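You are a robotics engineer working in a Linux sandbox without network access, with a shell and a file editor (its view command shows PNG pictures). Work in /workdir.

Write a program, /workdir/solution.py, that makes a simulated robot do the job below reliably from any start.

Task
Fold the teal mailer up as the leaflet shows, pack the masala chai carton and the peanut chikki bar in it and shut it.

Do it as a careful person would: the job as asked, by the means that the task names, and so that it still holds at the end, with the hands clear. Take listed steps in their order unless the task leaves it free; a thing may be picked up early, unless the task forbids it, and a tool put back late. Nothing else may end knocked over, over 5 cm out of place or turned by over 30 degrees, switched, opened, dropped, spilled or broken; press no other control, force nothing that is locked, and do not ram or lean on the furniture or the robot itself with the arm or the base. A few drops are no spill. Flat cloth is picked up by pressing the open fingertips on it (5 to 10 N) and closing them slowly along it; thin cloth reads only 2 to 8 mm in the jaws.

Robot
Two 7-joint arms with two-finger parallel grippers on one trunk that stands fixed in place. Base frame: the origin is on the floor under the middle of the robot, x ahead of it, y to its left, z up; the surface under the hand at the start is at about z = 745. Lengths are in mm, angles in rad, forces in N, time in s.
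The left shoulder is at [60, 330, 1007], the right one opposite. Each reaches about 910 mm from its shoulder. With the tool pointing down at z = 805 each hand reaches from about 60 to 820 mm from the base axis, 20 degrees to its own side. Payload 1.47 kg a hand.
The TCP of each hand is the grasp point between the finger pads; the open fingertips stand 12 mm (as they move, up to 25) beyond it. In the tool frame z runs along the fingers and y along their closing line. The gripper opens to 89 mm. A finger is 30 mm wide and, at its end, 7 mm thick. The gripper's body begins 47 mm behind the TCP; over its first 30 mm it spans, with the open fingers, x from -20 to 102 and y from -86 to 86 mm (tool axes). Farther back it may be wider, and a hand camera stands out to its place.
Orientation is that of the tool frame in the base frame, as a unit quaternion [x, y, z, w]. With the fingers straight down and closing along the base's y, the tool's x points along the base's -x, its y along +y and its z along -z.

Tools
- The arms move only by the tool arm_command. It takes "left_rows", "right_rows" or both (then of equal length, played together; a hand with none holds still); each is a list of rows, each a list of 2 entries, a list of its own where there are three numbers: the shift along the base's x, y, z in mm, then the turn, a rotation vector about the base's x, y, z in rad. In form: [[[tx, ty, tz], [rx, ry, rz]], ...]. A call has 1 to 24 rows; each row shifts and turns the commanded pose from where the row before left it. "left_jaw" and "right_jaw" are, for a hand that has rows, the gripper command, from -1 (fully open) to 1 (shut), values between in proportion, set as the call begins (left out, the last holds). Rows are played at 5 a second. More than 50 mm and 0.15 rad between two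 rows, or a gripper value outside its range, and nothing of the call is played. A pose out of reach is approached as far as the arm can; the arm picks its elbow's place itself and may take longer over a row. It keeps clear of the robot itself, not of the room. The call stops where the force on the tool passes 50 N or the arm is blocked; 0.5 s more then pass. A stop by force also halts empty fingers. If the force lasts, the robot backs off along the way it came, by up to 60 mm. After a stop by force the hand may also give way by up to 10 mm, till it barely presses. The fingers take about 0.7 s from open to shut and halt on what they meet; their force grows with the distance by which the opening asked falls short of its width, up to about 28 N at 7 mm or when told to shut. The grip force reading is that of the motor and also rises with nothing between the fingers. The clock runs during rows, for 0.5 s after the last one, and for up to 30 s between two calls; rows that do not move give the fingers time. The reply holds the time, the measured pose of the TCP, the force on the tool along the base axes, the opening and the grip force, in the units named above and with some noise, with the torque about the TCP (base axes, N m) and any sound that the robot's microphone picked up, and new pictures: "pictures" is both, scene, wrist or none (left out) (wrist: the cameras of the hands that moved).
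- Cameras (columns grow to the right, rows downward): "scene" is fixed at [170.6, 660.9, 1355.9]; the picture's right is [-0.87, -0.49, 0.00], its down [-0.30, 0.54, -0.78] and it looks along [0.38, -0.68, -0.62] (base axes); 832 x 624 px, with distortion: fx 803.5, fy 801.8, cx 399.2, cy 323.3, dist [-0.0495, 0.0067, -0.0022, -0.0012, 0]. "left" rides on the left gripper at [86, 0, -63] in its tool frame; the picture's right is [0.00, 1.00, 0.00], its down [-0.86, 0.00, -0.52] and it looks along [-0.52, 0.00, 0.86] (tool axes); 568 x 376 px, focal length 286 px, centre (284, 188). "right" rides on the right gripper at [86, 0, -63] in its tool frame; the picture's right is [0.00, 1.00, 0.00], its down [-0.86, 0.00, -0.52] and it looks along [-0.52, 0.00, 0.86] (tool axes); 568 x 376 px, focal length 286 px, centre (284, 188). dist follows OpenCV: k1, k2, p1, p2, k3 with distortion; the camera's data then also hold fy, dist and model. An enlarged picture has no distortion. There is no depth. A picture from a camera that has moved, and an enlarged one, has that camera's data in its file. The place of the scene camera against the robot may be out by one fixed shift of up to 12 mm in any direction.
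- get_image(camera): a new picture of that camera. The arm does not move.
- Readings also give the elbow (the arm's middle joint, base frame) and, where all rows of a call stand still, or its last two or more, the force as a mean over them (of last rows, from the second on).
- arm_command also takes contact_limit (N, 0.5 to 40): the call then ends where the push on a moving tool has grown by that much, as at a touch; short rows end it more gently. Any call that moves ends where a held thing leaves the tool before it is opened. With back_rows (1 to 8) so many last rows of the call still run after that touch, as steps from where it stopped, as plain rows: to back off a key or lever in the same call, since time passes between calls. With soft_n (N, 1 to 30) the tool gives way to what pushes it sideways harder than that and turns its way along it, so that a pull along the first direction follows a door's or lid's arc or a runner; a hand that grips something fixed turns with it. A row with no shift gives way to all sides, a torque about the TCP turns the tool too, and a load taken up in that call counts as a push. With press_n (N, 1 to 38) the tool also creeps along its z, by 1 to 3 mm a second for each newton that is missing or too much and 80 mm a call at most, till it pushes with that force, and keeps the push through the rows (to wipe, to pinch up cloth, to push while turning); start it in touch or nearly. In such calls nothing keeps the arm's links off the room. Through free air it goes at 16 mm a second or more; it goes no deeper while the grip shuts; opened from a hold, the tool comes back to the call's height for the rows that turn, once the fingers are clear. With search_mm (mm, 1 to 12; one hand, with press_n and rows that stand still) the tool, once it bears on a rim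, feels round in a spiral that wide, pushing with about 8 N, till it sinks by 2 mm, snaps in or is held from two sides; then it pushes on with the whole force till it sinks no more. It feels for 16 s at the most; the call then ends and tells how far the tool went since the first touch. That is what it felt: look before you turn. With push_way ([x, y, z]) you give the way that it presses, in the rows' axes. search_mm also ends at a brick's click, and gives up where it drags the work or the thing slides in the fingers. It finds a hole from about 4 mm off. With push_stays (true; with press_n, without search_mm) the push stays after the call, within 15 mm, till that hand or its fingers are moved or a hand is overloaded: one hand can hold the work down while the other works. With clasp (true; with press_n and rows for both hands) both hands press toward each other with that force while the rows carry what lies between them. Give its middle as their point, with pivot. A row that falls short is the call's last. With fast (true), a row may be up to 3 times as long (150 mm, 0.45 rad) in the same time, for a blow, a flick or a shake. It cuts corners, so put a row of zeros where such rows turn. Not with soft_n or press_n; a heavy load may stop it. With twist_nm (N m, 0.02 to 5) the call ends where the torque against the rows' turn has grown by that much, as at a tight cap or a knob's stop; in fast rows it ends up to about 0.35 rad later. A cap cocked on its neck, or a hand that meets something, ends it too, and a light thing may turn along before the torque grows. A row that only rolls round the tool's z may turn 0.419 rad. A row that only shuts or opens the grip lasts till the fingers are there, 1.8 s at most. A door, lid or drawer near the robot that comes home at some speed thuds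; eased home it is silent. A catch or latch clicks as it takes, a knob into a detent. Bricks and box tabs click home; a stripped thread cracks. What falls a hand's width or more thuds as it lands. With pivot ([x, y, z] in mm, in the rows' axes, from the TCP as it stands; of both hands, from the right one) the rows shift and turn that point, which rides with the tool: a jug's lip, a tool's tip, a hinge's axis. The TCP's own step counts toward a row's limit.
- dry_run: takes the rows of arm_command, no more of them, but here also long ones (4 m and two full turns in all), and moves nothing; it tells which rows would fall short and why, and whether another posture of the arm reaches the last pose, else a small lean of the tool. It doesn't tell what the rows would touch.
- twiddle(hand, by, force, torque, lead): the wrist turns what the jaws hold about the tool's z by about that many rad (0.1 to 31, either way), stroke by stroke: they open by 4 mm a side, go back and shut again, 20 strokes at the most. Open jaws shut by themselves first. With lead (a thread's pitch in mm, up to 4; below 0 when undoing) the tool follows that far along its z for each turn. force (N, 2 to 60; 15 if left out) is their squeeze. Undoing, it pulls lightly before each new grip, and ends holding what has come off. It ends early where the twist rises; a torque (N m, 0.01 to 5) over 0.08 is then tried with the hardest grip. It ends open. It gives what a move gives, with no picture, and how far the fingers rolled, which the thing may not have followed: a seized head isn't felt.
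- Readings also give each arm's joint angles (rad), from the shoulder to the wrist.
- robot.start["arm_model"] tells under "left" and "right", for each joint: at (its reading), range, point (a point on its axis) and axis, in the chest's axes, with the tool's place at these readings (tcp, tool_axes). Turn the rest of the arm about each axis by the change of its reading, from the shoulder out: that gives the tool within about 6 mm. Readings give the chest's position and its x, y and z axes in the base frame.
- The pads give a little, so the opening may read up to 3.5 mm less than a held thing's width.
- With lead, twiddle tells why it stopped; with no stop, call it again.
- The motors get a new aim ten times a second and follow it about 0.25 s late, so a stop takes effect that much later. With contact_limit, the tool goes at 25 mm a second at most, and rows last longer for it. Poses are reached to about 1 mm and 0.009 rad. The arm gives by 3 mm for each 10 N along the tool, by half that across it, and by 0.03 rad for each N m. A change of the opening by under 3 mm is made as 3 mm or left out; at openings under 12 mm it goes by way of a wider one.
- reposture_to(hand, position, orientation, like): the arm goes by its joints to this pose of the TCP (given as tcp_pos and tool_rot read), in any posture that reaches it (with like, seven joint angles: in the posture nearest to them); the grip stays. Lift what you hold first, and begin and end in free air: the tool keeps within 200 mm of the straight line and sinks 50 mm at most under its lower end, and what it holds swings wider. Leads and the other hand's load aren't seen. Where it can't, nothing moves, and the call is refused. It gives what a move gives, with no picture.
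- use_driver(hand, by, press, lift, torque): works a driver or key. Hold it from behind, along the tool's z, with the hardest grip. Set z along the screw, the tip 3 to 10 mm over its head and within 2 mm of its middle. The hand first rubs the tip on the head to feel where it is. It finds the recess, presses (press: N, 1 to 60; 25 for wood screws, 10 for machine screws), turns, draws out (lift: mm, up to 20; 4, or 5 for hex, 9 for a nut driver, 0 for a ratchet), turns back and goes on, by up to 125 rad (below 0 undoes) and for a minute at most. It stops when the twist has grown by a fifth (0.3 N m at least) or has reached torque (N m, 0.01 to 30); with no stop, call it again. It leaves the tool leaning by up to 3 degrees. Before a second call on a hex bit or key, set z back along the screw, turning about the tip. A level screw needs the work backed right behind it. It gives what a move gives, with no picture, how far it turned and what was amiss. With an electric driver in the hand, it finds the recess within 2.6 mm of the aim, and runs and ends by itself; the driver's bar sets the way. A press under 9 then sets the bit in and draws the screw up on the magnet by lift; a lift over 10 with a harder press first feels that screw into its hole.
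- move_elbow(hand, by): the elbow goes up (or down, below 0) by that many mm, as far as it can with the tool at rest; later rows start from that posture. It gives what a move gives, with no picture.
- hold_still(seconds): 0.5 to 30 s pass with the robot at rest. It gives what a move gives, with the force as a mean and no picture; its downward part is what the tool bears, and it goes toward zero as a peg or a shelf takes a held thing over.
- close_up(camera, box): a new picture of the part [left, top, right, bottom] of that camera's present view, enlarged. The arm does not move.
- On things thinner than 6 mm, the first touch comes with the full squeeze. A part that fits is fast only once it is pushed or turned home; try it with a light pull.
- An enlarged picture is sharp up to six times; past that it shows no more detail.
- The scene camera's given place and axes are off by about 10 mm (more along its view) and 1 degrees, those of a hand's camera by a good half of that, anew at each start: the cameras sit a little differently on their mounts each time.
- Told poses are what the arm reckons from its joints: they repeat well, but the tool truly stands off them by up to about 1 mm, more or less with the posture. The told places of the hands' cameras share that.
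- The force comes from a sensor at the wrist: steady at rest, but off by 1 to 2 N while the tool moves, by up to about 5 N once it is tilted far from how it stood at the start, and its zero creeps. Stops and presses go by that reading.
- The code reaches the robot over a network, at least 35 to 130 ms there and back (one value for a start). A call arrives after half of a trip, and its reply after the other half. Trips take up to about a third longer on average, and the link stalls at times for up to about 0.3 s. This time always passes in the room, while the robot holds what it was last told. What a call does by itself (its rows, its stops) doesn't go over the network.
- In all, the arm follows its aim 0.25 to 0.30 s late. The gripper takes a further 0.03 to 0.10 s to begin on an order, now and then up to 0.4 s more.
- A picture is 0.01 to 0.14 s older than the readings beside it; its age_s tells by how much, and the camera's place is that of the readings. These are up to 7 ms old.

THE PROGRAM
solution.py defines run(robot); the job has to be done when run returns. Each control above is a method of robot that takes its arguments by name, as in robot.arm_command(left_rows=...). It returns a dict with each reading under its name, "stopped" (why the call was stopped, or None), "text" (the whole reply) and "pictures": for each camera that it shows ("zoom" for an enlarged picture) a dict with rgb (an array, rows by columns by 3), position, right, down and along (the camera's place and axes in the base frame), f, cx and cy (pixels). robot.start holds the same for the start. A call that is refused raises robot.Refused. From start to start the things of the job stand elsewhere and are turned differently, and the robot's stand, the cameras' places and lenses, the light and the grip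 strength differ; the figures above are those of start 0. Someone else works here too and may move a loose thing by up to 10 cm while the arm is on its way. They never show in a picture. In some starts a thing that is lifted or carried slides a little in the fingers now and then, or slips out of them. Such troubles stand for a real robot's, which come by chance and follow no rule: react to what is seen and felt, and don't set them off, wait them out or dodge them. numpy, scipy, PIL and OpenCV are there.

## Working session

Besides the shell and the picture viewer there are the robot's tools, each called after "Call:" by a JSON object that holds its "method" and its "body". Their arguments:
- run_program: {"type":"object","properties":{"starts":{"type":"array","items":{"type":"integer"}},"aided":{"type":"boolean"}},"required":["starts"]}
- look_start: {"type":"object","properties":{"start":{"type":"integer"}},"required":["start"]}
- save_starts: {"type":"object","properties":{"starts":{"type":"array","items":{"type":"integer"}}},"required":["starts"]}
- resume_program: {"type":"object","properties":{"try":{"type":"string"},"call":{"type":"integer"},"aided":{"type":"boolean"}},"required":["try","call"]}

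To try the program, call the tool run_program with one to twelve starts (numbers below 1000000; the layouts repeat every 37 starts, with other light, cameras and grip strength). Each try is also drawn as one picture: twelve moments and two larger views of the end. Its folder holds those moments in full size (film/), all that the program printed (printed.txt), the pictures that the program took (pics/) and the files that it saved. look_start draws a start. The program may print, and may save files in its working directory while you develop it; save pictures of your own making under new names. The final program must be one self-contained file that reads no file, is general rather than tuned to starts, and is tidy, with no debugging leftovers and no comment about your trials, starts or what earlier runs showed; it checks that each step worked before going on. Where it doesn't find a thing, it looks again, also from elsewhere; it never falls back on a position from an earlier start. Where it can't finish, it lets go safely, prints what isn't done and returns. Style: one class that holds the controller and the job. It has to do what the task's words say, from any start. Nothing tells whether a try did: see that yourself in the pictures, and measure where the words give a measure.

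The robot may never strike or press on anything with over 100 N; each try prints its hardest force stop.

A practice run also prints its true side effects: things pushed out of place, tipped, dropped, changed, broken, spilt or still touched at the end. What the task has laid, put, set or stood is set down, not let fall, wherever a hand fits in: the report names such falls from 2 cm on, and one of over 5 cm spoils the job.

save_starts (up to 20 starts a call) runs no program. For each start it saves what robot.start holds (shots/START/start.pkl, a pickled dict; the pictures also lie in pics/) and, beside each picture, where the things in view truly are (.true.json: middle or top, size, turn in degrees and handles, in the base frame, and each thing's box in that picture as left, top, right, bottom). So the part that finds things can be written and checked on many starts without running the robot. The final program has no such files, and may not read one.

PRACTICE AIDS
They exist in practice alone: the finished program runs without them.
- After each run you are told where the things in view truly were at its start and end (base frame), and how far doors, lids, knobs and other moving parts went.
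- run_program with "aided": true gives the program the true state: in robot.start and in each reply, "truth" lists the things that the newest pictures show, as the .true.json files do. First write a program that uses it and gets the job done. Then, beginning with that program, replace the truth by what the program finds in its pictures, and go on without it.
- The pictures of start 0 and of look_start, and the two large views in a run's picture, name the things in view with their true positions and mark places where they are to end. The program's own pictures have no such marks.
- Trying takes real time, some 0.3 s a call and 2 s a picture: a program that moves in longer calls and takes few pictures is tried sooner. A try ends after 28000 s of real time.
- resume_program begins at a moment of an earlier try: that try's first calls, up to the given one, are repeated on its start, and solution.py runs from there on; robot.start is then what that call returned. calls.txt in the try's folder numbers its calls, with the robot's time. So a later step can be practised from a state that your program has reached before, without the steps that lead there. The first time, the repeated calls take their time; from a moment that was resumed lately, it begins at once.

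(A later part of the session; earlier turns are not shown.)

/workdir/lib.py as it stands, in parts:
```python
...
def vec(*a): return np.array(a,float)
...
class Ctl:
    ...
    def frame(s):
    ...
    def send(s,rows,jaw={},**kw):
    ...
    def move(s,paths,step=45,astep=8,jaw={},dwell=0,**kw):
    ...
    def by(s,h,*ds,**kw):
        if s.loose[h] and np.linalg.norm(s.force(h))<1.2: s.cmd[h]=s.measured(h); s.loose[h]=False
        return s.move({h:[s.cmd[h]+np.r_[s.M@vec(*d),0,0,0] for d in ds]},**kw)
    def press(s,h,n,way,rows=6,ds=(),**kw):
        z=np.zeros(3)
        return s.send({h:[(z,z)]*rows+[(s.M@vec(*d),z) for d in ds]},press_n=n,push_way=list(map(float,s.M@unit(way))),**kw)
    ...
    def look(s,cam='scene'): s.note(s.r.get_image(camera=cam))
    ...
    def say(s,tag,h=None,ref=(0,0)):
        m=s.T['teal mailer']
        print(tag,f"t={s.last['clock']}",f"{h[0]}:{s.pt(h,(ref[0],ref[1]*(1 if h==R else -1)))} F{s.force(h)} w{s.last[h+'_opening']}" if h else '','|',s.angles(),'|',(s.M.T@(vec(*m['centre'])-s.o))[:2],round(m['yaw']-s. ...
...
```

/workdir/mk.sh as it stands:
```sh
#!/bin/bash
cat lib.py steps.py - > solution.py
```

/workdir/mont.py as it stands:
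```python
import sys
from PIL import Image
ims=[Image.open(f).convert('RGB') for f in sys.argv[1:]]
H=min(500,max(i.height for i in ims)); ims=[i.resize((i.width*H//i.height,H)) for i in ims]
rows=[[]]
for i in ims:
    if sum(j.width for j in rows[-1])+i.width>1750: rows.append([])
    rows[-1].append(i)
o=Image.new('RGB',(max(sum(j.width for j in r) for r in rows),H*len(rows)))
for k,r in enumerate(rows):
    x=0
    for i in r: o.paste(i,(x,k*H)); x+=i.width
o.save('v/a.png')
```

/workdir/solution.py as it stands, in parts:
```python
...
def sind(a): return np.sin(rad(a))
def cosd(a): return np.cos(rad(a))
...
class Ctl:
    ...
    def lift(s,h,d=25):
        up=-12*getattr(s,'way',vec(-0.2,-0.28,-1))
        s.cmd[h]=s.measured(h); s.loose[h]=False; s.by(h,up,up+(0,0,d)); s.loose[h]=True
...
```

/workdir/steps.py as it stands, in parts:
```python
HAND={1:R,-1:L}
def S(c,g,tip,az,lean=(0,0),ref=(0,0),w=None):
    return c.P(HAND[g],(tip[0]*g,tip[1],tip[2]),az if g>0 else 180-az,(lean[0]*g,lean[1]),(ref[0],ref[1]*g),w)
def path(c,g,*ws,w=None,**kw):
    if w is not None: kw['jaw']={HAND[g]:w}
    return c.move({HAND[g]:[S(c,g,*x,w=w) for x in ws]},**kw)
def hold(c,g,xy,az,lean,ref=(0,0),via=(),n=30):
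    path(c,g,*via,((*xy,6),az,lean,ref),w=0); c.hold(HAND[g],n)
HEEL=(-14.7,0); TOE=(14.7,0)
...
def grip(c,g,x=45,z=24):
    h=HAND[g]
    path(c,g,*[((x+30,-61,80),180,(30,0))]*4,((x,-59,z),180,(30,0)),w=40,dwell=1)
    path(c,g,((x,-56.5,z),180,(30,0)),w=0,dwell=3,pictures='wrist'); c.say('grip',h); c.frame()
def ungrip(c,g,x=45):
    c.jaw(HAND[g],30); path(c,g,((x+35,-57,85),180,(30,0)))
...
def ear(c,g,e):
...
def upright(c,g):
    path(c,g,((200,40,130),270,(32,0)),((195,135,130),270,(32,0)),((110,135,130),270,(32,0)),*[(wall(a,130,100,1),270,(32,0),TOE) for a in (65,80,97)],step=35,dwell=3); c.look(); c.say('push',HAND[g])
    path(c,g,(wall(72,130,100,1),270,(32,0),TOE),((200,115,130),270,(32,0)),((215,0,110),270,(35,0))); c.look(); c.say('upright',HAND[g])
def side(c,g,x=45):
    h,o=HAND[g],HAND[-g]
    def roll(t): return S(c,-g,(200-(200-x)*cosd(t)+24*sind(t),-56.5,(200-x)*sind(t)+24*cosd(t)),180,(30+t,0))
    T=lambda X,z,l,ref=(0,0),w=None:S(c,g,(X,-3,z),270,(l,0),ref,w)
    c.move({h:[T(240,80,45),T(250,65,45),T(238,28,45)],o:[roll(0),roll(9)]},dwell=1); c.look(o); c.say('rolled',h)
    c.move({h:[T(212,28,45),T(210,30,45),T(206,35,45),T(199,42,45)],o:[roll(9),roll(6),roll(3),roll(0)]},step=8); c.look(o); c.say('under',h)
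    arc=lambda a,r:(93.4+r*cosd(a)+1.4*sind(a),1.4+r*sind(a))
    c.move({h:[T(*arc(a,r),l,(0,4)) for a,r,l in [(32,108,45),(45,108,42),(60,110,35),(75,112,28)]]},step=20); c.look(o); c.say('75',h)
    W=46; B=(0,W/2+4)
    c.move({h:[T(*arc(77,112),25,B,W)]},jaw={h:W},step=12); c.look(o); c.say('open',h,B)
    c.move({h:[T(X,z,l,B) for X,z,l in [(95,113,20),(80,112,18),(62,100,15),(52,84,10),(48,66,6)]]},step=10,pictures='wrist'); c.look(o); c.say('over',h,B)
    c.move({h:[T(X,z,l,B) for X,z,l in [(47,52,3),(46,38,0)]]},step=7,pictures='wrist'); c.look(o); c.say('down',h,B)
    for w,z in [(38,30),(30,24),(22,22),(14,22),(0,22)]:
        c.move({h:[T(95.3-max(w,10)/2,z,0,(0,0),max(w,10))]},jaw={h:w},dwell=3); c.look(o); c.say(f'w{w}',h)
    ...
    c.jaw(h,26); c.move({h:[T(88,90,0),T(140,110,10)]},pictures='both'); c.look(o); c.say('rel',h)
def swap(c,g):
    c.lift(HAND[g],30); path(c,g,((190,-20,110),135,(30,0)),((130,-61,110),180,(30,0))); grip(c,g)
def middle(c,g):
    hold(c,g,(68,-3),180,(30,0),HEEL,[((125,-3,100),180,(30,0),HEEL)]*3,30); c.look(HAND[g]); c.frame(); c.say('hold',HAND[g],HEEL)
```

View /workdir/v/a.png

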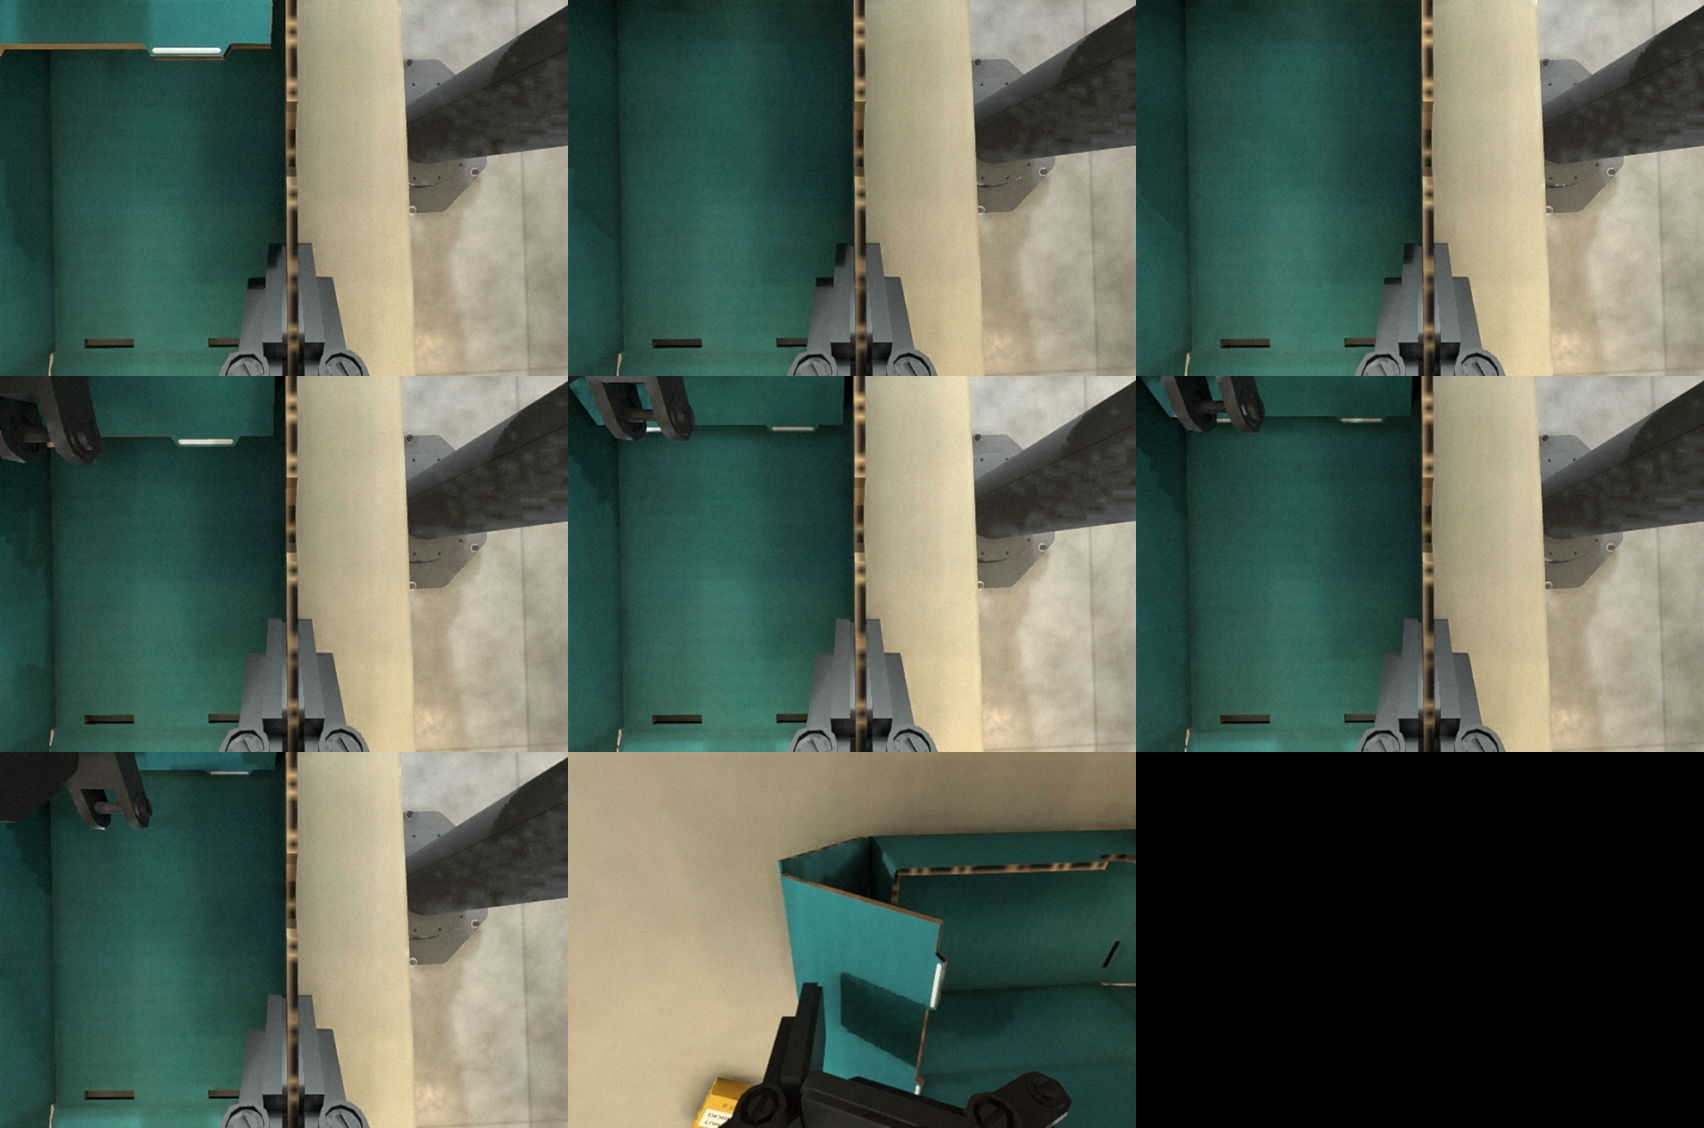

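```bash
cd /workdir && ./mk.sh <<'EOF'
def zoom(c,h,p,half=45):
    c.look(h); k=c.last['pictures'][h]
    d=c.o+c.M@vec(*p)-k['position']; z=d@k['along']; u=k['cx']+k['f']*(d@k['right'])/z; v=k['cy']+k['f']*(d@k['down'])/z
    c.r.close_up(camera=h,box=[int(u-half*1.5),int(v-half),int(u+half*1.5),int(v+half)])
def job(c):
    c.w={L:0,R:0}; c.look(L); c.frame(); g=1; h,o=R,L
    T=lambda X,z,l,ref=(0,0),w=None:S(c,g,(X,-3,z),270,(l,0),ref,w)
    ungrip(c,-g)
    path(c,-g,((130,-40,130),150,(25,0)),((130,-20,130),90,(20,0)),((110,-10,110),0,(15,0)),((50,-10,90),0,(15,0)),w=88)
    zoom(c,o,(86,0,20),60); c.say('view',h)
    for n in (25,36):
        c.press(h,n,(0,0,-1),10); zoom(c,o,(86,0,20),60); c.say('press',h)
    c.by(h,(0,0,4))
    for w in (13,17,22):
        c.move({h:[T(95.3-max(w,10)/2,22,0,(0,0),max(w,10))]},jaw={h:w},dwell=3); zoom(c,o,(86,0,20),60); c.say(f'w{w}',h)
EOF
```

```text
(no output)
```

Call:
{"method": "resume_program", "body": {"try": "039_start11", "call": 91, "aided": true}}

```text
start 11: the program ran to its end; ended at 166 s after 24 calls; force stops 0; side effects: gift box lid is still touched; picture: runs/041_start11/film.png
truly, at the start (base frame, mm): teal mailer middle [475.0, -18.0, 746.0], turned -109.0 degrees; masala chai carton middle [479.0, 277.0, 755.0], turned -63.0 degrees; teal mailer inside top [479.0, -19.0, 748.0], turned -109.0 degrees; peanut chikki bar middle [570.0, -272.0, 753.0], turned -136.0 degrees; teal mailer right lid wing middle [606.0, -174.0, 746.0], turned to 0.0 degrees (shut 90.0, open 0.0); teal mailer right back ear middle [519.0, -154.0, 746.0], turned to 0.0 degrees (shut 90.0, open 0.0); teal mailer right inner wall middle [412.0, -201.0, 746.0], turned to 0.0 degrees (shut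 90.0, open 0.0); teal mailer right wall top middle [423.0, -169.0, 746.0], turned to 0.0 degrees (shut 90.0, open 0.0); teal mailer right outer wall middle [434.0, -136.0, 746.0], turned to -0.0 degrees (shut 90.0, open 0.0); teal mailer lid middle [640.0, -74.0, 746.0], turned to -0.0 degrees (shut 90.0, open 0.0); brass sev die middle [458.0, -519.0, 767.0], turned -13.0 degrees; teal mailer back wall middle [558.0, -46.0, 746.0], turned to -0.0 degrees (shut 90.0, open 0.0); teal mailer left front ear middle [430.0, 119.0, 746.0], turned to -0.0 degrees (shut 90.0, open 0.0); teal mailer tuck flap middle [718.0, -101.0, 746.0], turned to -0.0 degrees (shut 90.0, open 0.0); die rest middle [414.0, -509.0, 755.0], turned -103.0 degrees; steel gathiya die middle [369.0, -498.0, 767.0], turned -13.0 degrees
truly, at the end (base frame, mm): teal mailer middle [450.0, 2.0, 747.0], turned -109.0 degrees; masala chai carton middle [479.0, 277.0, 755.0], turned -63.0 degrees; teal mailer inside top [454.0, 1.0, 748.0], turned -109.0 degrees; teal mailer right inner wall middle [423.0, -80.0, 781.0], turned to 107.9 degrees (shut 90.0, open 0.0); teal mailer right outer wall middle [421.0, -87.0, 778.0], turned to 89.8 degrees (shut 90.0, open 0.0); teal mailer right wall top middle [422.0, -84.0, 811.0], turned to 71.1 degrees (shut 90.0, open 0.0); teal mailer right front ear middle [389.0, -73.0, 779.0], turned to 89.5 degrees (shut 90.0, open 0.0); teal mailer right back ear middle [455.0, -95.0, 780.0], turned to 89.5 degrees (shut 90.0, open 0.0); teal mailer front wall middle [394.0, 21.0, 778.0], turned to 84.7 degrees (shut 90.0, open 0.0); teal mailer lid middle [515.0, -20.0, 864.0], turned to 3.9 degrees (shut 90.0, open 0.0); teal mailer left lid wing middle [549.0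, 80.0, 864.0], turned to -1.1 degrees (shut 90.0, open 0.0); teal mailer right lid wing middle [481.0, -120.0, 864.0], turned to 1.2 degrees (shut 90.0, open 0.0); teal mailer back wall middle [508.0, -18.0, 778.0], turned to 82.6 degrees (shut 90.0, open 0.0); teal mailer left front ear middle [426.0, 131.0, 776.0], turned to -10.3 degrees (shut 90.0, open 0.0); teal mailer left back ear middle [547.0, 90.0, 776.0], turned to -7.4 degrees (shut 90.0, open 0.0); teal mailer left outer wall middle [490.0, 120.0, 747.0], turned to 0.2 degrees (shut 90.0, open 0.0)
truly, parts that move: teal mailer right lid wing turns from 90 (shut) to 0 (open) degrees: 0 at the start, 0 to 1.2 on the way, 1.2 at the end; teal mailer right back ear turns from 90 (shut) to 0 (open) degrees: 0 at the start, 0 to 89.9 on the way, 89.5 at the end; teal mailer right inner wall turns from 90 (shut) to 0 (open) degrees: 0 at the start, 0 to 110.7 on the way, 107.9 at the end; teal mailer right wall top turns from 90 (shut) to 0 (open) degrees: 0 at the start, 0 to 76.6 on the way, 71.1 at the end; teal mailer right outer wall turns from 90 (shut) to 0 (open) degrees: -0 at the start, -0 to 90.5 on the way, 89.8 at the end; teal mailer lid turns from 90 (shut) to 0 (open) degrees: -0 at the start, -0 to 7.4 on the way, 3.9 at the end; teal mailer back wall turns from 90 (shut) to 0 (open) degrees: -0 at the start, -0 to 82.6 on the way, 82.6 at the end; teal mailer left front ear turns from 90 (shut) to 0 (open) degrees: -0 at the start, -10.3 to -0 on the way, -10.3 at the end
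view t=155.3 r:[90.5 -3.4 23. ] F[-0.7  0.2  2.1] w9.2 | B=82 F=90 lbe=-7 lfe=-10 lw=-1 lid=1 rbe=90 rfe=90 rI=111 rw=1 rO=90 rT=69 | [-0.5  1.5] 0 
press t=158.0 r:[90.3 -3.5 22.5] F[ 6.6 -3.7 24.5] w9.2 | B=82 F=90 lbe=-7 lfe=-10 lw=-1 lid=2 rbe=90 rfe=90 rI=110 rw=1 rO=90 rT=70 | [-0.2  0.6] 0 
press t=160.7 r:[90.2 -1.3  5.1] F[ 8.9 -1.8 27.1] w9.2 | B=82 F=90 lbe=-7 lfe=-10 lw=-1 lid=1 rbe=90 rfe=90 rI=107 rw=1 rO=90 rT=73 | [-0.5  1.5] 0 
w13 t=163.0 r:[90.  -6.  11.5] F[ 0.3  0.5 -0.4] w13.2 | B=82 F=85 lbe=-7 lfe=-10 lw=-1 lid=4 rbe=90 rfe=90 rI=108 rw=1 rO=90 rT=71 | [0.7 0.8] -1 1
w17 t=164.6 r:[86.  -3.6 21.9] F[ 0.1  0.2 -0.1] w17.2 | B=83 F=85 lbe=-7 lfe=-10 lw=-1 lid=4 rbe=90 rfe=90 rI=108 rw=1 rO=90 rT=71 | [-2.   3.2] -3 
w22 t=166.1 r:[83.7 -2.6 21.8] F[ 0.3  0.5 -0.3] w22.3 | B=83 F=85 lbe=-7 lfe=-10 lw=-1 lid=4 rbe=90 rfe=90 rI=108 rw=1 rO=90 rT=71 | [-2.   3.2] -3
```

```bash
cd /workdir && ls runs/041_start11/pics | grep png | tr '\n' ' '; cat runs/041_start11/calls.txt | tail -26 | cut -c1-220; python mont.py $(ls runs/041_start11/pics/*zoom*.png)
```

```text
121_scene.png 122_left.png 128_left.png 129_zoom.png 131_left.png 132_zoom.png 134_left.png 135_zoom.png 138_left.png 139_zoom.png 142_left.png 143_zoom.png 145_left.png 146_zoom.png 90 145.2 s get_image
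91 146.6 s arm_command
92 146.6 s get_image
93 146.7 s get_image
94 147.9 s arm_command
95 148.9 s arm_command
96 154.3 s arm_command
97 155.3 s arm_command
98 155.3 s get_image
99 155.4 s close_up
100 158.0 s arm_command
101 158.1 s get_image
102 158.1 s close_up
103 160.7 s arm_command
104 160.8 s get_image
105 160.8 s close_up
106 161.7 s arm_command
107 163.0 s arm_command
108 163.1 s get_image
109 163.2 s close_up
110 164.6 s arm_command
111 164.6 s get_image
112 164.7 s close_up
113 166.1 s arm_command
114 166.2 s get_image
115 166.2 s close_up
```

View /workdir/v/a.png

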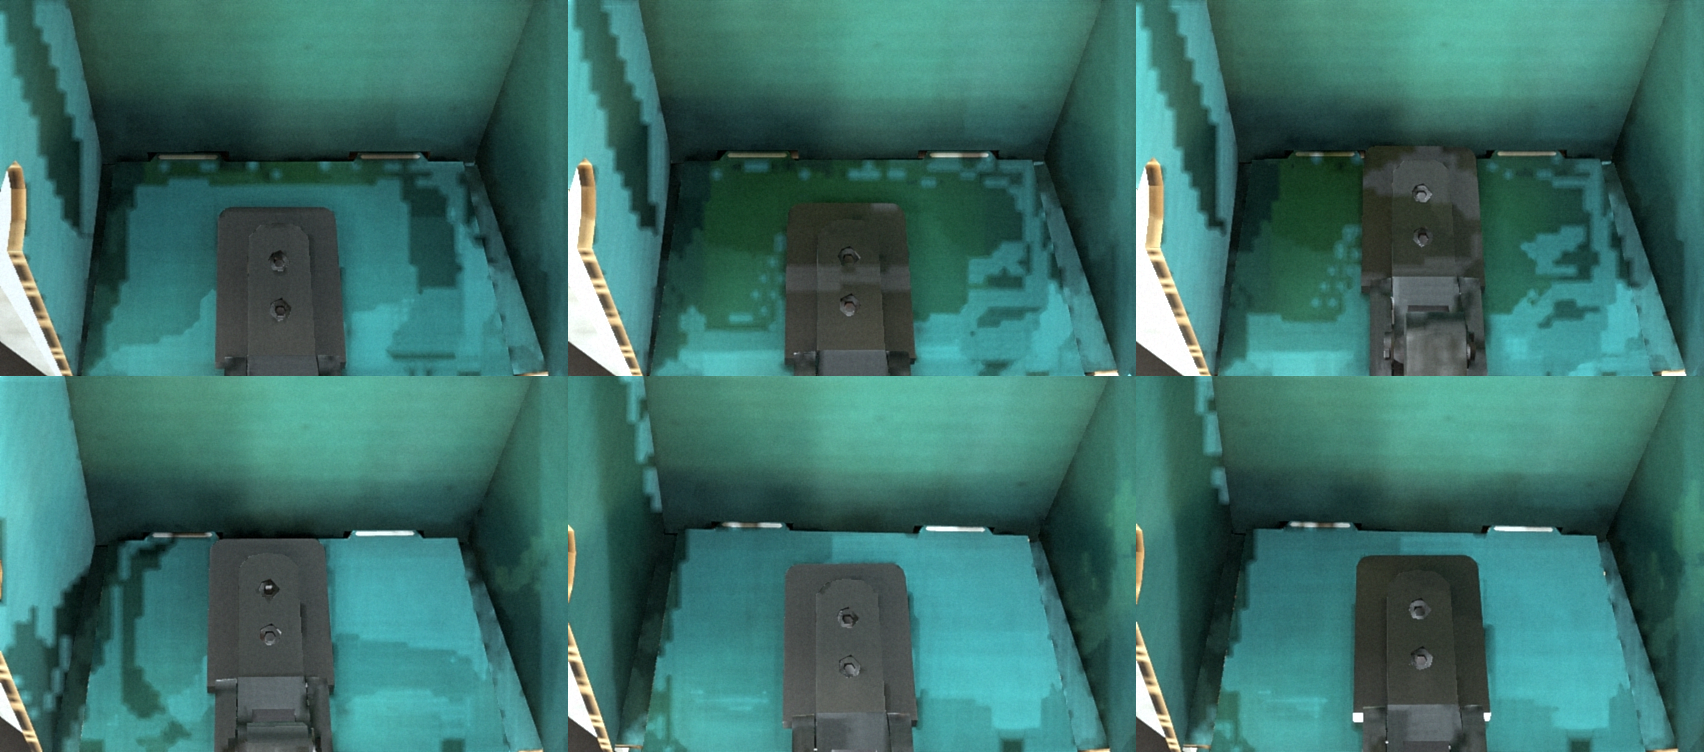

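```bash
cd /workdir && cat >> steps.py <<'EOF'
def zoom(c,h,p,half=45):
    c.look(h); k=c.last['pictures'][h]
    d=c.o+c.M@vec(*p)-k['position']; z=d@k['along']; u=k['cx']+k['f']*(d@k['right'])/z; v=k['cy']+k['f']*(d@k['down'])/z
    c.r.close_up(camera=h,box=[int(u-half*1.5),int(v-half),int(u+half*1.5),int(v+half)])
EOF
./mk.sh <<'EOF'
def job(c):
    c.w={L:88,R:22}; c.look(L); c.frame(); g=1; h,o=R,L
    T=lambda X,z,l,ref=(0,0),w=None:S(c,g,(X,-3,z),270,(l,0),ref,w)
    c.move({h:[T(90,22,0),T(90,80,0)]},dwell=1); zoom(c,o,(86,0,20),60); c.say('up',h)
    c.move({h:[T(88,76,0,w=0),T(88,69,0,w=0)]},jaw={h:0},dwell=3); c.look(o); c.say('shut',h)
    for n in (6,12,20,28,36):
        c.press(h,n,(0,0,-1),8); zoom(c,o,(86,0,20),60); c.say('press',h)
    print(c.last['text'])
    c.by(h,(0,0,20),dwell=5); zoom(c,o,(86,0,20),60); c.say('up',h)
EOF
```

```text
(no output)
```

Call:
{"method": "resume_program", "body": {"try": "041_start11", "call": 115, "aided": true}}

```text
start 11: the program ran to its end; ended at 183 s after 25 calls; force stops 0; side effects: gift box lid is still touched; picture: runs/042_start11/film.png
truly, at the start (base frame, mm): teal mailer middle [475.0, -18.0, 746.0], turned -109.0 degrees; masala chai carton middle [479.0, 277.0, 755.0], turned -63.0 degrees; teal mailer inside top [479.0, -19.0, 748.0], turned -109.0 degrees; peanut chikki bar middle [570.0, -272.0, 753.0], turned -136.0 degrees; teal mailer right lid wing middle [606.0, -174.0, 746.0], turned to 0.0 degrees (shut 90.0, open 0.0); teal mailer right back ear middle [519.0, -154.0, 746.0], turned to 0.0 degrees (shut 90.0, open 0.0); teal mailer right inner wall middle [412.0, -201.0, 746.0], turned to 0.0 degrees (shut 90.0, open 0.0); teal mailer right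 wall top middle [423.0, -169.0, 746.0], turned to 0.0 degrees (shut 90.0, open 0.0); teal mailer right outer wall middle [434.0, -136.0, 746.0], turned to -0.0 degrees (shut 90.0, open 0.0); teal mailer lid middle [640.0, -74.0, 746.0], turned to -0.0 degrees (shut 90.0, open 0.0); brass sev die middle [458.0, -519.0, 767.0], turned -13.0 degrees; teal mailer back wall middle [558.0, -46.0, 746.0], turned to -0.0 degrees (shut 90.0, open 0.0); teal mailer left front ear middle [430.0, 119.0, 746.0], turned to -0.0 degrees (shut 90.0, open 0.0); teal mailer tuck flap middle [718.0, -101.0, 746.0], turned to -0.0 degrees (shut 90.0, open 0.0); die rest middle [414.0, -509.0, 755.0], turned -103.0 degrees; steel gathiya die middle [369.0, -498.0, 767.0], turned -13.0 degrees
truly, at the end (base frame, mm): teal mailer middle [457.0, 3.0, 747.0], turned -112.0 degrees; masala chai carton middle [479.0, 277.0, 755.0], turned -63.0 degrees; teal mailer inside top [461.0, 2.0, 749.0], turned -112.0 degrees; peanut chikki bar middle [570.0, -272.0, 753.0], turned -136.0 degrees; teal mailer right wall top middle [424.0, -81.0, 810.0], turned to 93.2 degrees (shut 90.0, open 0.0); teal mailer right outer wall middle [422.0, -84.0, 779.0], turned to 89.6 degrees (shut 90.0, open 0.0); teal mailer right inner wall middle [425.0, -77.0, 779.0], turned to 86.2 degrees (shut 90.0, open 0.0); teal mailer right front ear middle [393.0, -68.0, 779.0], turned to 89.5 degrees (shut 90.0, open 0.0); teal mailer right lid wing middle [473.0, -117.0, 865.0], turned to 1.2 degrees (shut 90.0, open 0.0); teal mailer right back ear middle [454.0, -93.0, 778.0], turned to 89.5 degrees (shut 90.0, open 0.0); teal mailer front wall middle [404.0, 25.0, 779.0], turned to 87.7 degrees (shut 90.0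, open 0.0); teal mailer lid middle [513.0, -20.0, 864.0], turned to 3.5 degrees (shut 90.0, open 0.0); teal mailer left front ear middle [444.0, 133.0, 778.0], turned to -10.3 degrees (shut 90.0, open 0.0); teal mailer left lid wing middle [554.0, 77.0, 865.0], turned to -1.1 degrees (shut 90.0, open 0.0); teal mailer back wall middle [512.0, -19.0, 778.0], turned to 87.0 degrees (shut 90.0, open 0.0); teal mailer left outer wall middle [505.0, 119.0, 747.0], turned to 0.2 degrees (shut 90.0, open 0.0)
truly, parts that move: teal mailer right lid wing turns from 90 (shut) to 0 (open) degrees: 0 at the start, 0 to 1.2 on the way, 1.2 at the end; teal mailer right back ear turns from 90 (shut) to 0 (open) degrees: 0 at the start, 0 to 90.5 on the way, 89.5 at the end; teal mailer right inner wall turns from 90 (shut) to 0 (open) degrees: 0 at the start, 0 to 110.7 on the way, 86.2 at the end; teal mailer right wall top turns from 90 (shut) to 0 (open) degrees: 0 at the start, 0 to 93.3 on the way, 93.2 at the end; teal mailer right outer wall turns from 90 (shut) to 0 (open) degrees: -0 at the start, -0 to 90.5 on the way, 89.6 at the end; teal mailer lid turns from 90 (shut) to 0 (open) degrees: -0 at the start, -0 to 7.3 on the way, 3.5 at the end; teal mailer back wall turns from 90 (shut) to 0 (open) degrees: -0 at the start, -0 to 87 on the way, 87 at the end; teal mailer left front ear turns from 90 (shut) to 0 (open) degrees: -0 at the start, -10.3 to -0 on the way, -10.3 at the end
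up t=167.8 r:[89.9 -2.8 79.9] F[-0.   0.4 -0.4] w22.3 | B=83 F=85 lbe=-7 lfe=-10 lw=-1 lid=4 rbe=90 rfe=90 rI=108 rw=1 rO=90 rT=71 | [-0.4  0.5] 0 
shut t=169.5 r:[87.6 -3.  69. ] F[0.1 0.1 0. ] w0.0 | B=83 F=85 lbe=-7 lfe=-10 lw=-1 lid=4 rbe=90 rfe=90 rI=108 rw=1 rO=90 rT=71 | [-0.4  0.5] 0 
press t=171.7 r:[86.9 -2.7 67.3] F[-0.1 -0.3  4.7] w0.0 | B=83 F=85 lbe=-7 lfe=-10 lw=-1 lid=4 rbe=90 rfe=90 rI=107 rw=1 rO=90 rT=72 | [-0.4  0.5] 0 
press t=174.2 r:[86.1 -2.7 66.5] F[ 1.6 -1.3 11. ] w0.0 | B=83 F=85 lbe=-7 lfe=-10 lw=-1 lid=4 rbe=90 rfe=91 rI=100 rw=1 rO=90 rT=79 | [-0.4  0.5] 0 
press t=176.5 r:[85.6 -2.7 65.7] F[ 5.  -3.7 20.6] w0.0 | B=84 F=86 lbe=-7 lfe=-10 lw=-1 lid=3 rbe=90 rfe=91 rI=95 rw=1 rO=90 rT=84 | [-0.4  0.5] 0 
press t=178.8 r:[85.3 -2.8 65.1] F[ 8.  -6.1 29.3] w0.0 | B=84 F=86 lbe=-7 lfe=-10 lw=-1 lid=2 rbe=90 rfe=91 rI=90 rw=1 rO=90 rT=90 | [-0.4  0.5] 0 
press t=181.1 r:[85.1 -2.7 64.7] F[10.3 -6.2 36.7] w0.0 | B=85 F=87 lbe=-7 lfe=-10 lw=-1 lid=1 rbe=90 rfe=91 rI=86 rw=1 rO=90 rT=93 | [-0.4  0.5] 0 
taken
up t=183.1 r:[88.1 -2.8 70.4] F[-0.2  0.5  0. ] w0.0 | B=87 F=88 lbe=-7 lfe=-10 lw=-1 lid=4 rbe=90 rfe=90 rI=86 rw=1 rO=90 rT=93 | [-3.3  5.9] -3 1
```

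```bash
cd /workdir && python mont.py $(ls runs/042_start11/pics/*zoom*.png | sed -n '1p;4p;7p'); grep -rl -i "click\|sound\|heard" runs/*/printed.txt | head; python - <<'EOF'
import pickle
s=pickle.load(open('shots/11/start.pkl','rb')); print(s.keys()); print(s['text'][:3000])
EOF
```

```text
dict_keys(['stopped', 'text', 'clock', 'left_tcp_pos', 'left_tool_rot', 'left_wrist_force', 'left_ft_torque', 'left_opening', 'left_grasp_force', 'left_joint angles', 'left_elbow', 'right_tcp_pos', 'right_tool_rot', 'right_wrist_force', 'right_ft_torque', 'right_opening', 'right_grasp_force', 'right_joint angles', 'right_elbow', 'chest position', 'chest axes', 'pictures', 'arm_model'])
clock: 0.0
left_tcp_pos: [414.6, 204.7, 1080.3]
left_tool_rot: [0.001, 1.0, 0.001, 0.0]
left_wrist_force: [0.0, 0.0, 0.0]
left_ft_torque: [0.0, 0.0, 0.0]
left_opening: 88.8
left_grasp_force: 0.1
left_joint angles: [1.251, -0.489, -0.703, 2.051, -0.311, 1.48, -2.506]
left_elbow: [60.0, 436.9, 1285.1]
right_tcp_pos: [539.8, -281.7, 984.1]
right_tool_rot: [0.0, 1.0, 0.0, 0.0]
right_wrist_force: [0.0, 0.0, 0.0]
right_ft_torque: [0.0, 0.0, 0.0]
right_opening: 88.8
right_grasp_force: 0.1
right_joint angles: [1.904, -0.771, -1.424, 1.899, -0.77, 1.435, -2.475]
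right_elbow: [174.1, -500.9, 1222.1]
chest position: [-0.0, -0.1, 1007.0]
chest axes: [[1.0, 0.0002, 0.0], [-0.0002, 1.0, 0.0], [0.0, 0.0, 1.0]]
```

View /workdir/v/a.png

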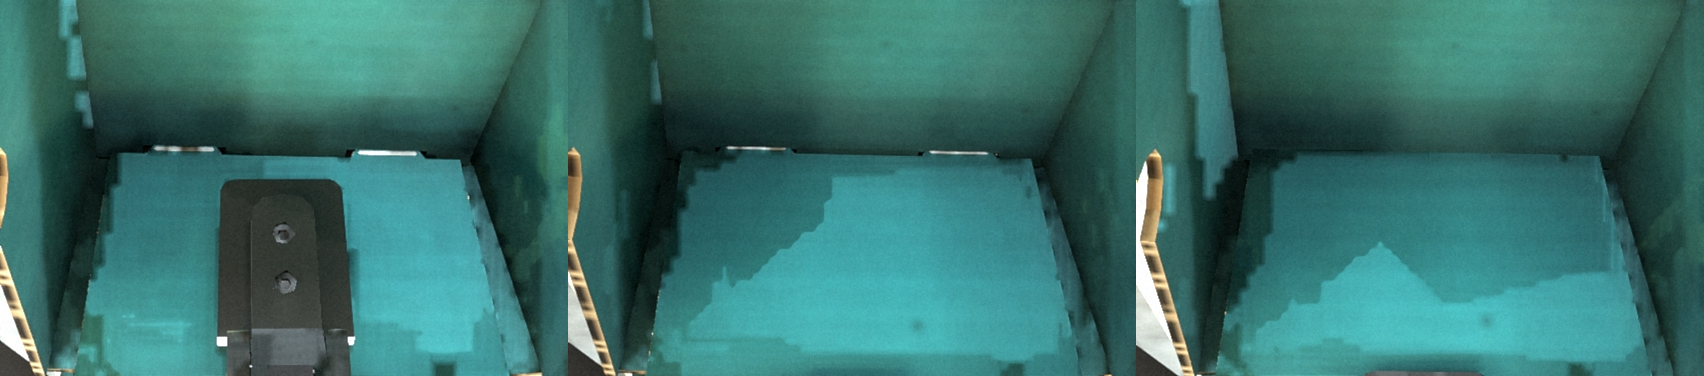

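```bash
cd /workdir && sed -n '78,92p' runs/039_start11/calls.txt | tr '\n' ';'; ./mk.sh <<'EOF'
def tell(c): print('   >',[l for l in c.last['text'].split('\n') if not any(k in l for k in ('_tcp_pos','_tool_rot','_joint','_elbow','chest','clock','_torque','_opening'))])
def job(c):
    c.w={L:0,R:22}; c.look(L); c.frame(); g=1; h,o=R,L
    T=lambda X,Y,z,l,w=None:S(c,g,(X,Y,z),270,(0,-l),(0,0),w)
    c.move({h:[T(86.5,-3,24,0,17),T(86.5,8,26,15,17),T(86.5,24,26,33,17)]},jaw={h:17},step=12,dwell=1); c.look(o); c.say('lean',h)
    c.press(h,10,(0,0,-1),10,pictures='wrist'); c.look(o); c.say('press',h); tell(c)
    c.press(h,10,(0,0,-1),5); c.look(o); c.say('press',h); tell(c)
    c.press(h,10,(0,0,-1),6,jaw={h:0}) if 0 else c.send({h:[(np.zeros(3),np.zeros(3))]*6},{h:0},press_n=10,push_way=[0,0,-1]); tell(c); c.look(o); c.say('shut',h)
    c.send({h:[(np.zeros(3),np.zeros(3))]*6},{h:16},press_n=12,push_way=[0,0,-1]); tell(c); c.look(o); c.say('open',h)
    c.press(h,36,(0,0,-1),10); tell(c); c.look(o); c.say('press',h)
    c.by(h,(0,-3,8)); c.move({h:[T(88,0,70,20),T(110,-10,100,5)]},jaw={h:24},pictures='both'); c.look(o); c.say('rel',h)
EOF
```

```text
78 134.8 s get_image;79 137.8 s arm_command;80 137.9 s get_image;81 139.3 s arm_command;82 139.3 s get_image;83 140.7 s arm_command;84 140.8 s get_image;85 142.2 s arm_command;86 142.2 s get_image;87 143.7 s arm_command;88 143.7 s get_image;89 145.1 s arm_command;90 145.2 s get_image;91 146.6 s arm_command;92 146.6 s get_image;
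```

Call:
{"method": "resume_program", "body": {"try": "039_start11", "call": 87, "aided": true}}

```text
start 11: the program ran to its end; ended at 159 s after 17 calls; force stops 0; side effects: gift box front is still touched; picture: runs/043_start11/film.png
truly, at the start (base frame, mm): teal mailer middle [475.0, -18.0, 746.0], turned -109.0 degrees; masala chai carton middle [479.0, 277.0, 755.0], turned -63.0 degrees; teal mailer inside top [479.0, -19.0, 748.0], turned -109.0 degrees; peanut chikki bar middle [570.0, -272.0, 753.0], turned -136.0 degrees; teal mailer right lid wing middle [606.0, -174.0, 746.0], turned to 0.0 degrees (shut 90.0, open 0.0); teal mailer right back ear middle [519.0, -154.0, 746.0], turned to 0.0 degrees (shut 90.0, open 0.0); teal mailer right inner wall middle [412.0, -201.0, 746.0], turned to 0.0 degrees (shut 90.0, open 0.0); teal mailer right wall top middle [423.0, -169.0, 746.0], turned to 0.0 degrees (shut 90.0, open 0.0); teal mailer right outer wall middle [434.0, -136.0, 746.0], turned to -0.0 degrees (shut 90.0, open 0.0); teal mailer lid middle [640.0, -74.0, 746.0], turned to -0.0 degrees (shut 90.0, open 0.0); brass sev die middle [458.0, -519.0, 767.0], turned -13.0 degrees; teal mailer back wall middle [558.0, -46.0, 746.0], turned to -0.0 degrees (shut 90.0, open 0.0); teal mailer left front ear middle [430.0, 119.0, 746.0], turned to -0.0 degrees (shut 90.0, open 0.0); teal mailer tuck flap middle [718.0, -101.0, 746.0], turned to -0.0 degrees (shut 90.0, open 0.0); die rest middle [414.0, -509.0, 755.0], turned -103.0 degrees; steel gathiya die middle [369.0, -498.0, 767.0], turned -13.0 degrees
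truly, at the end (base frame, mm): teal mailer middle [448.0, 2.0, 747.0], turned -105.0 degrees; masala chai carton middle [479.0, 277.0, 755.0], turned -63.0 degrees; teal mailer inside top [452.0, 1.0, 748.0], turned -105.0 degrees; peanut chikki bar middle [570.0, -272.0, 753.0], turned -136.0 degrees; teal mailer right wall top middle [425.0, -85.0, 810.0], turned to 88.5 degrees (shut 90.0, open 0.0); teal mailer front wall middle [394.0, 16.0, 778.0], turned to 90.0 degrees (shut 90.0, open 0.0); teal mailer left front ear middle [419.0, 128.0, 777.0], turned to -10.3 degrees (shut 90.0, open 0.0); teal mailer right lid wing middle [473.0, -114.0, 865.0], turned to 1.2 degrees (shut 90.0, open 0.0); teal mailer right outer wall middle [424.0, -89.0, 779.0], turned to 89.5 degrees (shut 90.0, open 0.0); teal mailer right front ear middle [395.0, -77.0, 777.0], turned to 89.5 degrees (shut 90.0, open 0.0); teal mailer left outer wall middle [481.0, 122.0, 747.0], turned to 0.7 degrees (shut 90.0, open 0.0); teal mailer left wall top middle [490.0, 156.0, 747.0], turned to 1.3 degrees (shut 90.0, open 0.0); teal mailer back wall middle [504.0, -13.0, 778.0], turned to 87.9 degrees (shut 90.0, open 0.0); teal mailer left back ear middle [537.0, 97.0, 777.0], turned to -7.4 degrees (shut 90.0, open 0.0); teal mailer lid middle [501.0, -12.0, 865.0], turned to 7.1 degrees (shut 90.0, open 0.0); teal mailer left lid wing middle [528.0, 89.0, 865.0], turned to -1.0 degrees (shut 90.0, open 0.0)
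truly, parts that move: teal mailer right lid wing turns from 90 (shut) to 0 (open) degrees: 0 at the start, 0 to 1.2 on the way, 1.2 at the end; teal mailer right back ear turns from 90 (shut) to 0 (open) degrees: 0 at the start, 0 to 0 on the way, 0 at the end; teal mailer right inner wall turns from 90 (shut) to 0 (open) degrees: 0 at the start, 0 to 98.3 on the way, 98.3 at the end; teal mailer right wall top turns from 90 (shut) to 0 (open) degrees: 0 at the start, 0 to 88.5 on the way, 88.5 at the end; teal mailer right outer wall turns from 90 (shut) to 0 (open) degrees: -0 at the start, -0 to 90.5 on the way, 89.5 at the end; teal mailer lid turns from 90 (shut) to 0 (open) degrees: -0 at the start, -0 to 7.4 on the way, 7.1 at the end; teal mailer back wall turns from 90 (shut) to 0 (open) degrees: -0 at the start, -0 to 87.9 on the way, 87.9 at the end; teal mailer left front ear turns from 90 (shut) to 0 (open) degrees: -0 at the start, -10.3 to -0 on the way, -10.3 at the end
   ! ['stopped in row 7 (right hand): the held thing left the tool; the commanded pose is now the measured one']
lean t=146.1 r:[86.1 22.3 25.8] F[ 0.9 -1.  -0.2] w16.3 | B=82 F=90 lbe=-7 lfe=-10 lO=1 lT=1 lid=7 rfe=90 rI=98 rw=1 rO=89 rT=74 | [-1.2  2.2] 1 
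press t=148.7 r:[85.3 22.7 22.2] F[ 4.3 -2.5 11.6] w16.3 | B=82 F=90 lbe=-7 lfe=-10 lI=1 lw=-1 lO=1 lT=1 lid=7 rfe=90 rw=1 rO=90 | [-1.2  2.2] 1 
   > ['taken']
press t=150.4 r:[85.4 22.7 22.2] F[ 1.3 -1.   8.1] w16.3 | B=82 F=90 lbe=-7 lfe=-10 lI=1 lw=-1 lO=1 lT=1 lid=7 rfe=90 rw=1 rO=90 | [-2.2  1.9] 1 
   > ['taken']
   > ['left_wrist_force: [0.2, 3.8, 0.8]', 'left_mean force: [0.0, 3.74, 0.59]', 'left_grasp_force: 24.9', 'right_wrist_force: [-4.2, -4.2, 11.0]', 'right_mean force: [-2.9, -4.92, 9.82]', 'right_grasp_force: 27.9', "right joints allow a turn about the tool's z of: [3.84, -2.094]"]
shut t=152.4 r:[87.3 23.2 22. ] F[ 5.2 -2.9 11. ] w10.0 | B=82 F=90 lbe=-7 lfe=-10 lI=1 lw=-1 lO=1 lT=1 lid=7 rfe=90 rw=1 rO=90 | [-3.4  2.6] 1 
   > ['left_wrist_force: [0.6, 4.1, -0.5]', 'left_mean force: [0.59, 4.11, -0.62]', 'left_grasp_force: 25.2', 'right_wrist_force: [-2.0, -3.2, 11.0]', 'right_mean force: [-1.76, -3.38, 10.56]', 'right_grasp_force: 0.0', "right joints allow a turn about the tool's z of: [3.84, -2.094]"]
open t=154.5 r:[85.2 23.6 21.3] F[ 3.6 -1.  11. ] w15.6 | B=83 F=90 lbe=-7 lfe=-10 lI=1 lw=-1 lO=1 lT=1 lid=7 rfe=91 rw=1 rO=90 | [-3.4  2.6] 1 
   ! ['heard: click, click']
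   > ['left_wrist_force: [0.8, 3.8, -1.9]', 'left_mean force: [1.0, 4.12, -1.69]', 'left_grasp_force: 25.1', 'right_wrist_force: [-8.0, -9.7, 35.5]', 'right_mean force: [-7.48, -9.75, 33.77]', 'right_grasp_force: 0.7', "right joints allow a turn about the tool's z of: [3.84, -2.094]", 'heard: click, click']
press t=157.1 r:[83.7 22.7 18.6] F[11.5 -5.  35.5] w16.1 | B=84 F=90 lbe=-7 lfe=-10 lI=1 lw=-1 lO=1 lT=1 lid=7 rfe=91 rw=1 rO=90 | [-3.4  2.6] 2 
rel t=159.4 r:[111.6 -10.4  87.3] F[-0.2 -0.5  0.1] w23.6 | B=88 F=90 lbe=-7 lfe=-10 lw=-1 lO=1 lT=1 lid=7 rfe=90 rw=1 rO=90 rT=88 | [-0.9  1.3] 1
```

```bash
cd /workdir && python - <<'EOF'
import re
s=open('steps.py').read()
a=s.index('def side(c,g'); b=s.index('def swap(')
new='''def firm(c,paths,**kw):
    for _ in range(3):
        r=c.move(paths,**kw)
        if not r or 'held thing' not in r: return r
        paths={h:v[-1:] for h,v in paths.items()}
def side(c,g,piv=200,tilt=9,x=45):
    h,o=HAND[g],HAND[-g]
    def roll(t): t*=tilt; return S(c,-g,(piv-(piv-x)*cosd(t)+24*sind(t),-56.5,(piv-x)*sind(t)+24*cosd(t)),180,(30+t,0))
    T=lambda X,z,l,ref=(0,0),w=None:S(c,g,(X,-3,z),270,(l,0),ref,w)
    c.move({h:[T(240,80,45),T(250,65,45),T(238,28,45)],o:[roll(0),roll(1)]},dwell=1); c.look(o); c.say('rolled',h)
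    c.move({h:[T(212,28,45),T(210,30,45),T(206,35,45),T(199,42,45)],o:[roll(1),roll(.67),roll(.33),roll(0)]},step=8); c.look(o); c.say('under',h)
    arc=lambda a,r:(93.4+r*cosd(a)+1.4*sind(a),1.4+r*sind(a))
    c.move({h:[T(*arc(a,r),l,(0,4)) for a,r,l in [(32,108,45),(45,108,42),(60,110,35),(75,112,28)]]},step=20); c.look(o); c.say('75',h)
    W=46; B=(0,W/2+4)
    c.move({h:[T(*arc(77,112),25,B,W)]},jaw={h:W},step=12); c.look(o); c.say('open',h,B)
    c.move({h:[T(X,z,l,B) for X,z,l in [(95,113,20),(80,112,18),(62,100,15),(52,84,10),(48,66,6)]]},step=10); c.look(o); c.say('over',h,B)
    firm(c,{h:[T(X,z,l,B) for X,z,l in [(47,52,3),(46,38,0)]]},step=7); c.look(o); c.say('down',h,B)
    for w,z in [(38,30),(30,24),(22,24)]:
        firm(c,{h:[T(95.3-max(w,10)/2,z,0,(0,0),max(w,10))]},jaw={h:w},dwell=2); c.look(o); c.say(f'w{w}',h)
    T=lambda X,Y,z,l,w=None:S(c,g,(X,Y,z),270,(0,-l),(0,0),w)
    firm(c,{h:[T(87,-3,24,0,17),T(87,8,26,15,17),T(87,24,27,33,17)]},jaw={h:17},step=12,dwell=1); c.look(o); c.say('lean',h)
    c.press(h,10,(0,0,-1),6); c.say('press',h)
    z=[(np.zeros(3),np.zeros(3))]
    c.send({h:z*4},{h:0},press_n=10,push_way=[0,0,-1]); c.say('shut',h)
    c.send({h:z*3},{h:16},press_n=12,push_way=[0,0,-1]); c.say('open',h)
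    c.press(h,36,(0,0,-1),10); c.look(o); c.say('press',h)
    c.by(h,(0,-3,10)); firm(c,{h:[T(89,0,80,20),T(100,-10,110,5)]},jaw={h:26}); c.look(o); c.say('rel',h)
'''
s=s[:a]+new+s[b:]
s=s.replace("""def middle(c,g):
    hold(c,g,(68,-3),180,(30,0),HEEL,[((125,-3,100),180,(30,0),HEEL)]*3,30)""","""def middle(c,g,x=68):
    hold(c,g,(x,-3),180,(30,0),HEEL,[((x+50,-3,90),180,(30,0),HEEL)]*3,30)""")
open('steps.py','w').write(s)
EOF
sed -n '/^def job/,$p' runs/039_start11/solution.py; ./mk.sh <<'EOF'
def job(c):
    c.w={L:0,R:0}; c.look(L); c.frame(); g=1
    ear(c,g,1); ear(c,g,-1)
    c.lift(HAND[-g],30); path(c,-g,((150,-3,110),180,(30,0)),((190,0,110),270,(25,0)))
    path(c,g,((150,-3,110),225,(25,0))); middle(c,g,55)
    ear(c,-g,1); ear(c,-g,-1); upright(c,-g)
    c.lift(HAND[g],30); path(c,g,((110,-3,100),180,(30,0))); grip(c,g)
    side(c,-g)
    ungrip(c,g); path(c,g,((180,-20,120),225,(30,0)),((220,0,110),270,(35,0)),w=0)
    path(c,-g,((110,-40,120),225,(20,0))); grip(c,-g)
    side(c,g,95,11)
    ungrip(c,-g); c.look(); c.say('end')
EOF
```

```text
def job(c):
    c.w={L:0,R:0}; c.look(L); c.frame(); ear(c,1,1); ear(c,1,-1); upright(c,1)
    c.lift(L,5); path(c,-1,((125,-3,100),180,(30,0),HEEL),((110,-61,110),180,(30,0))); grip(c,-1); side(c,1); side2(c,1)
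```

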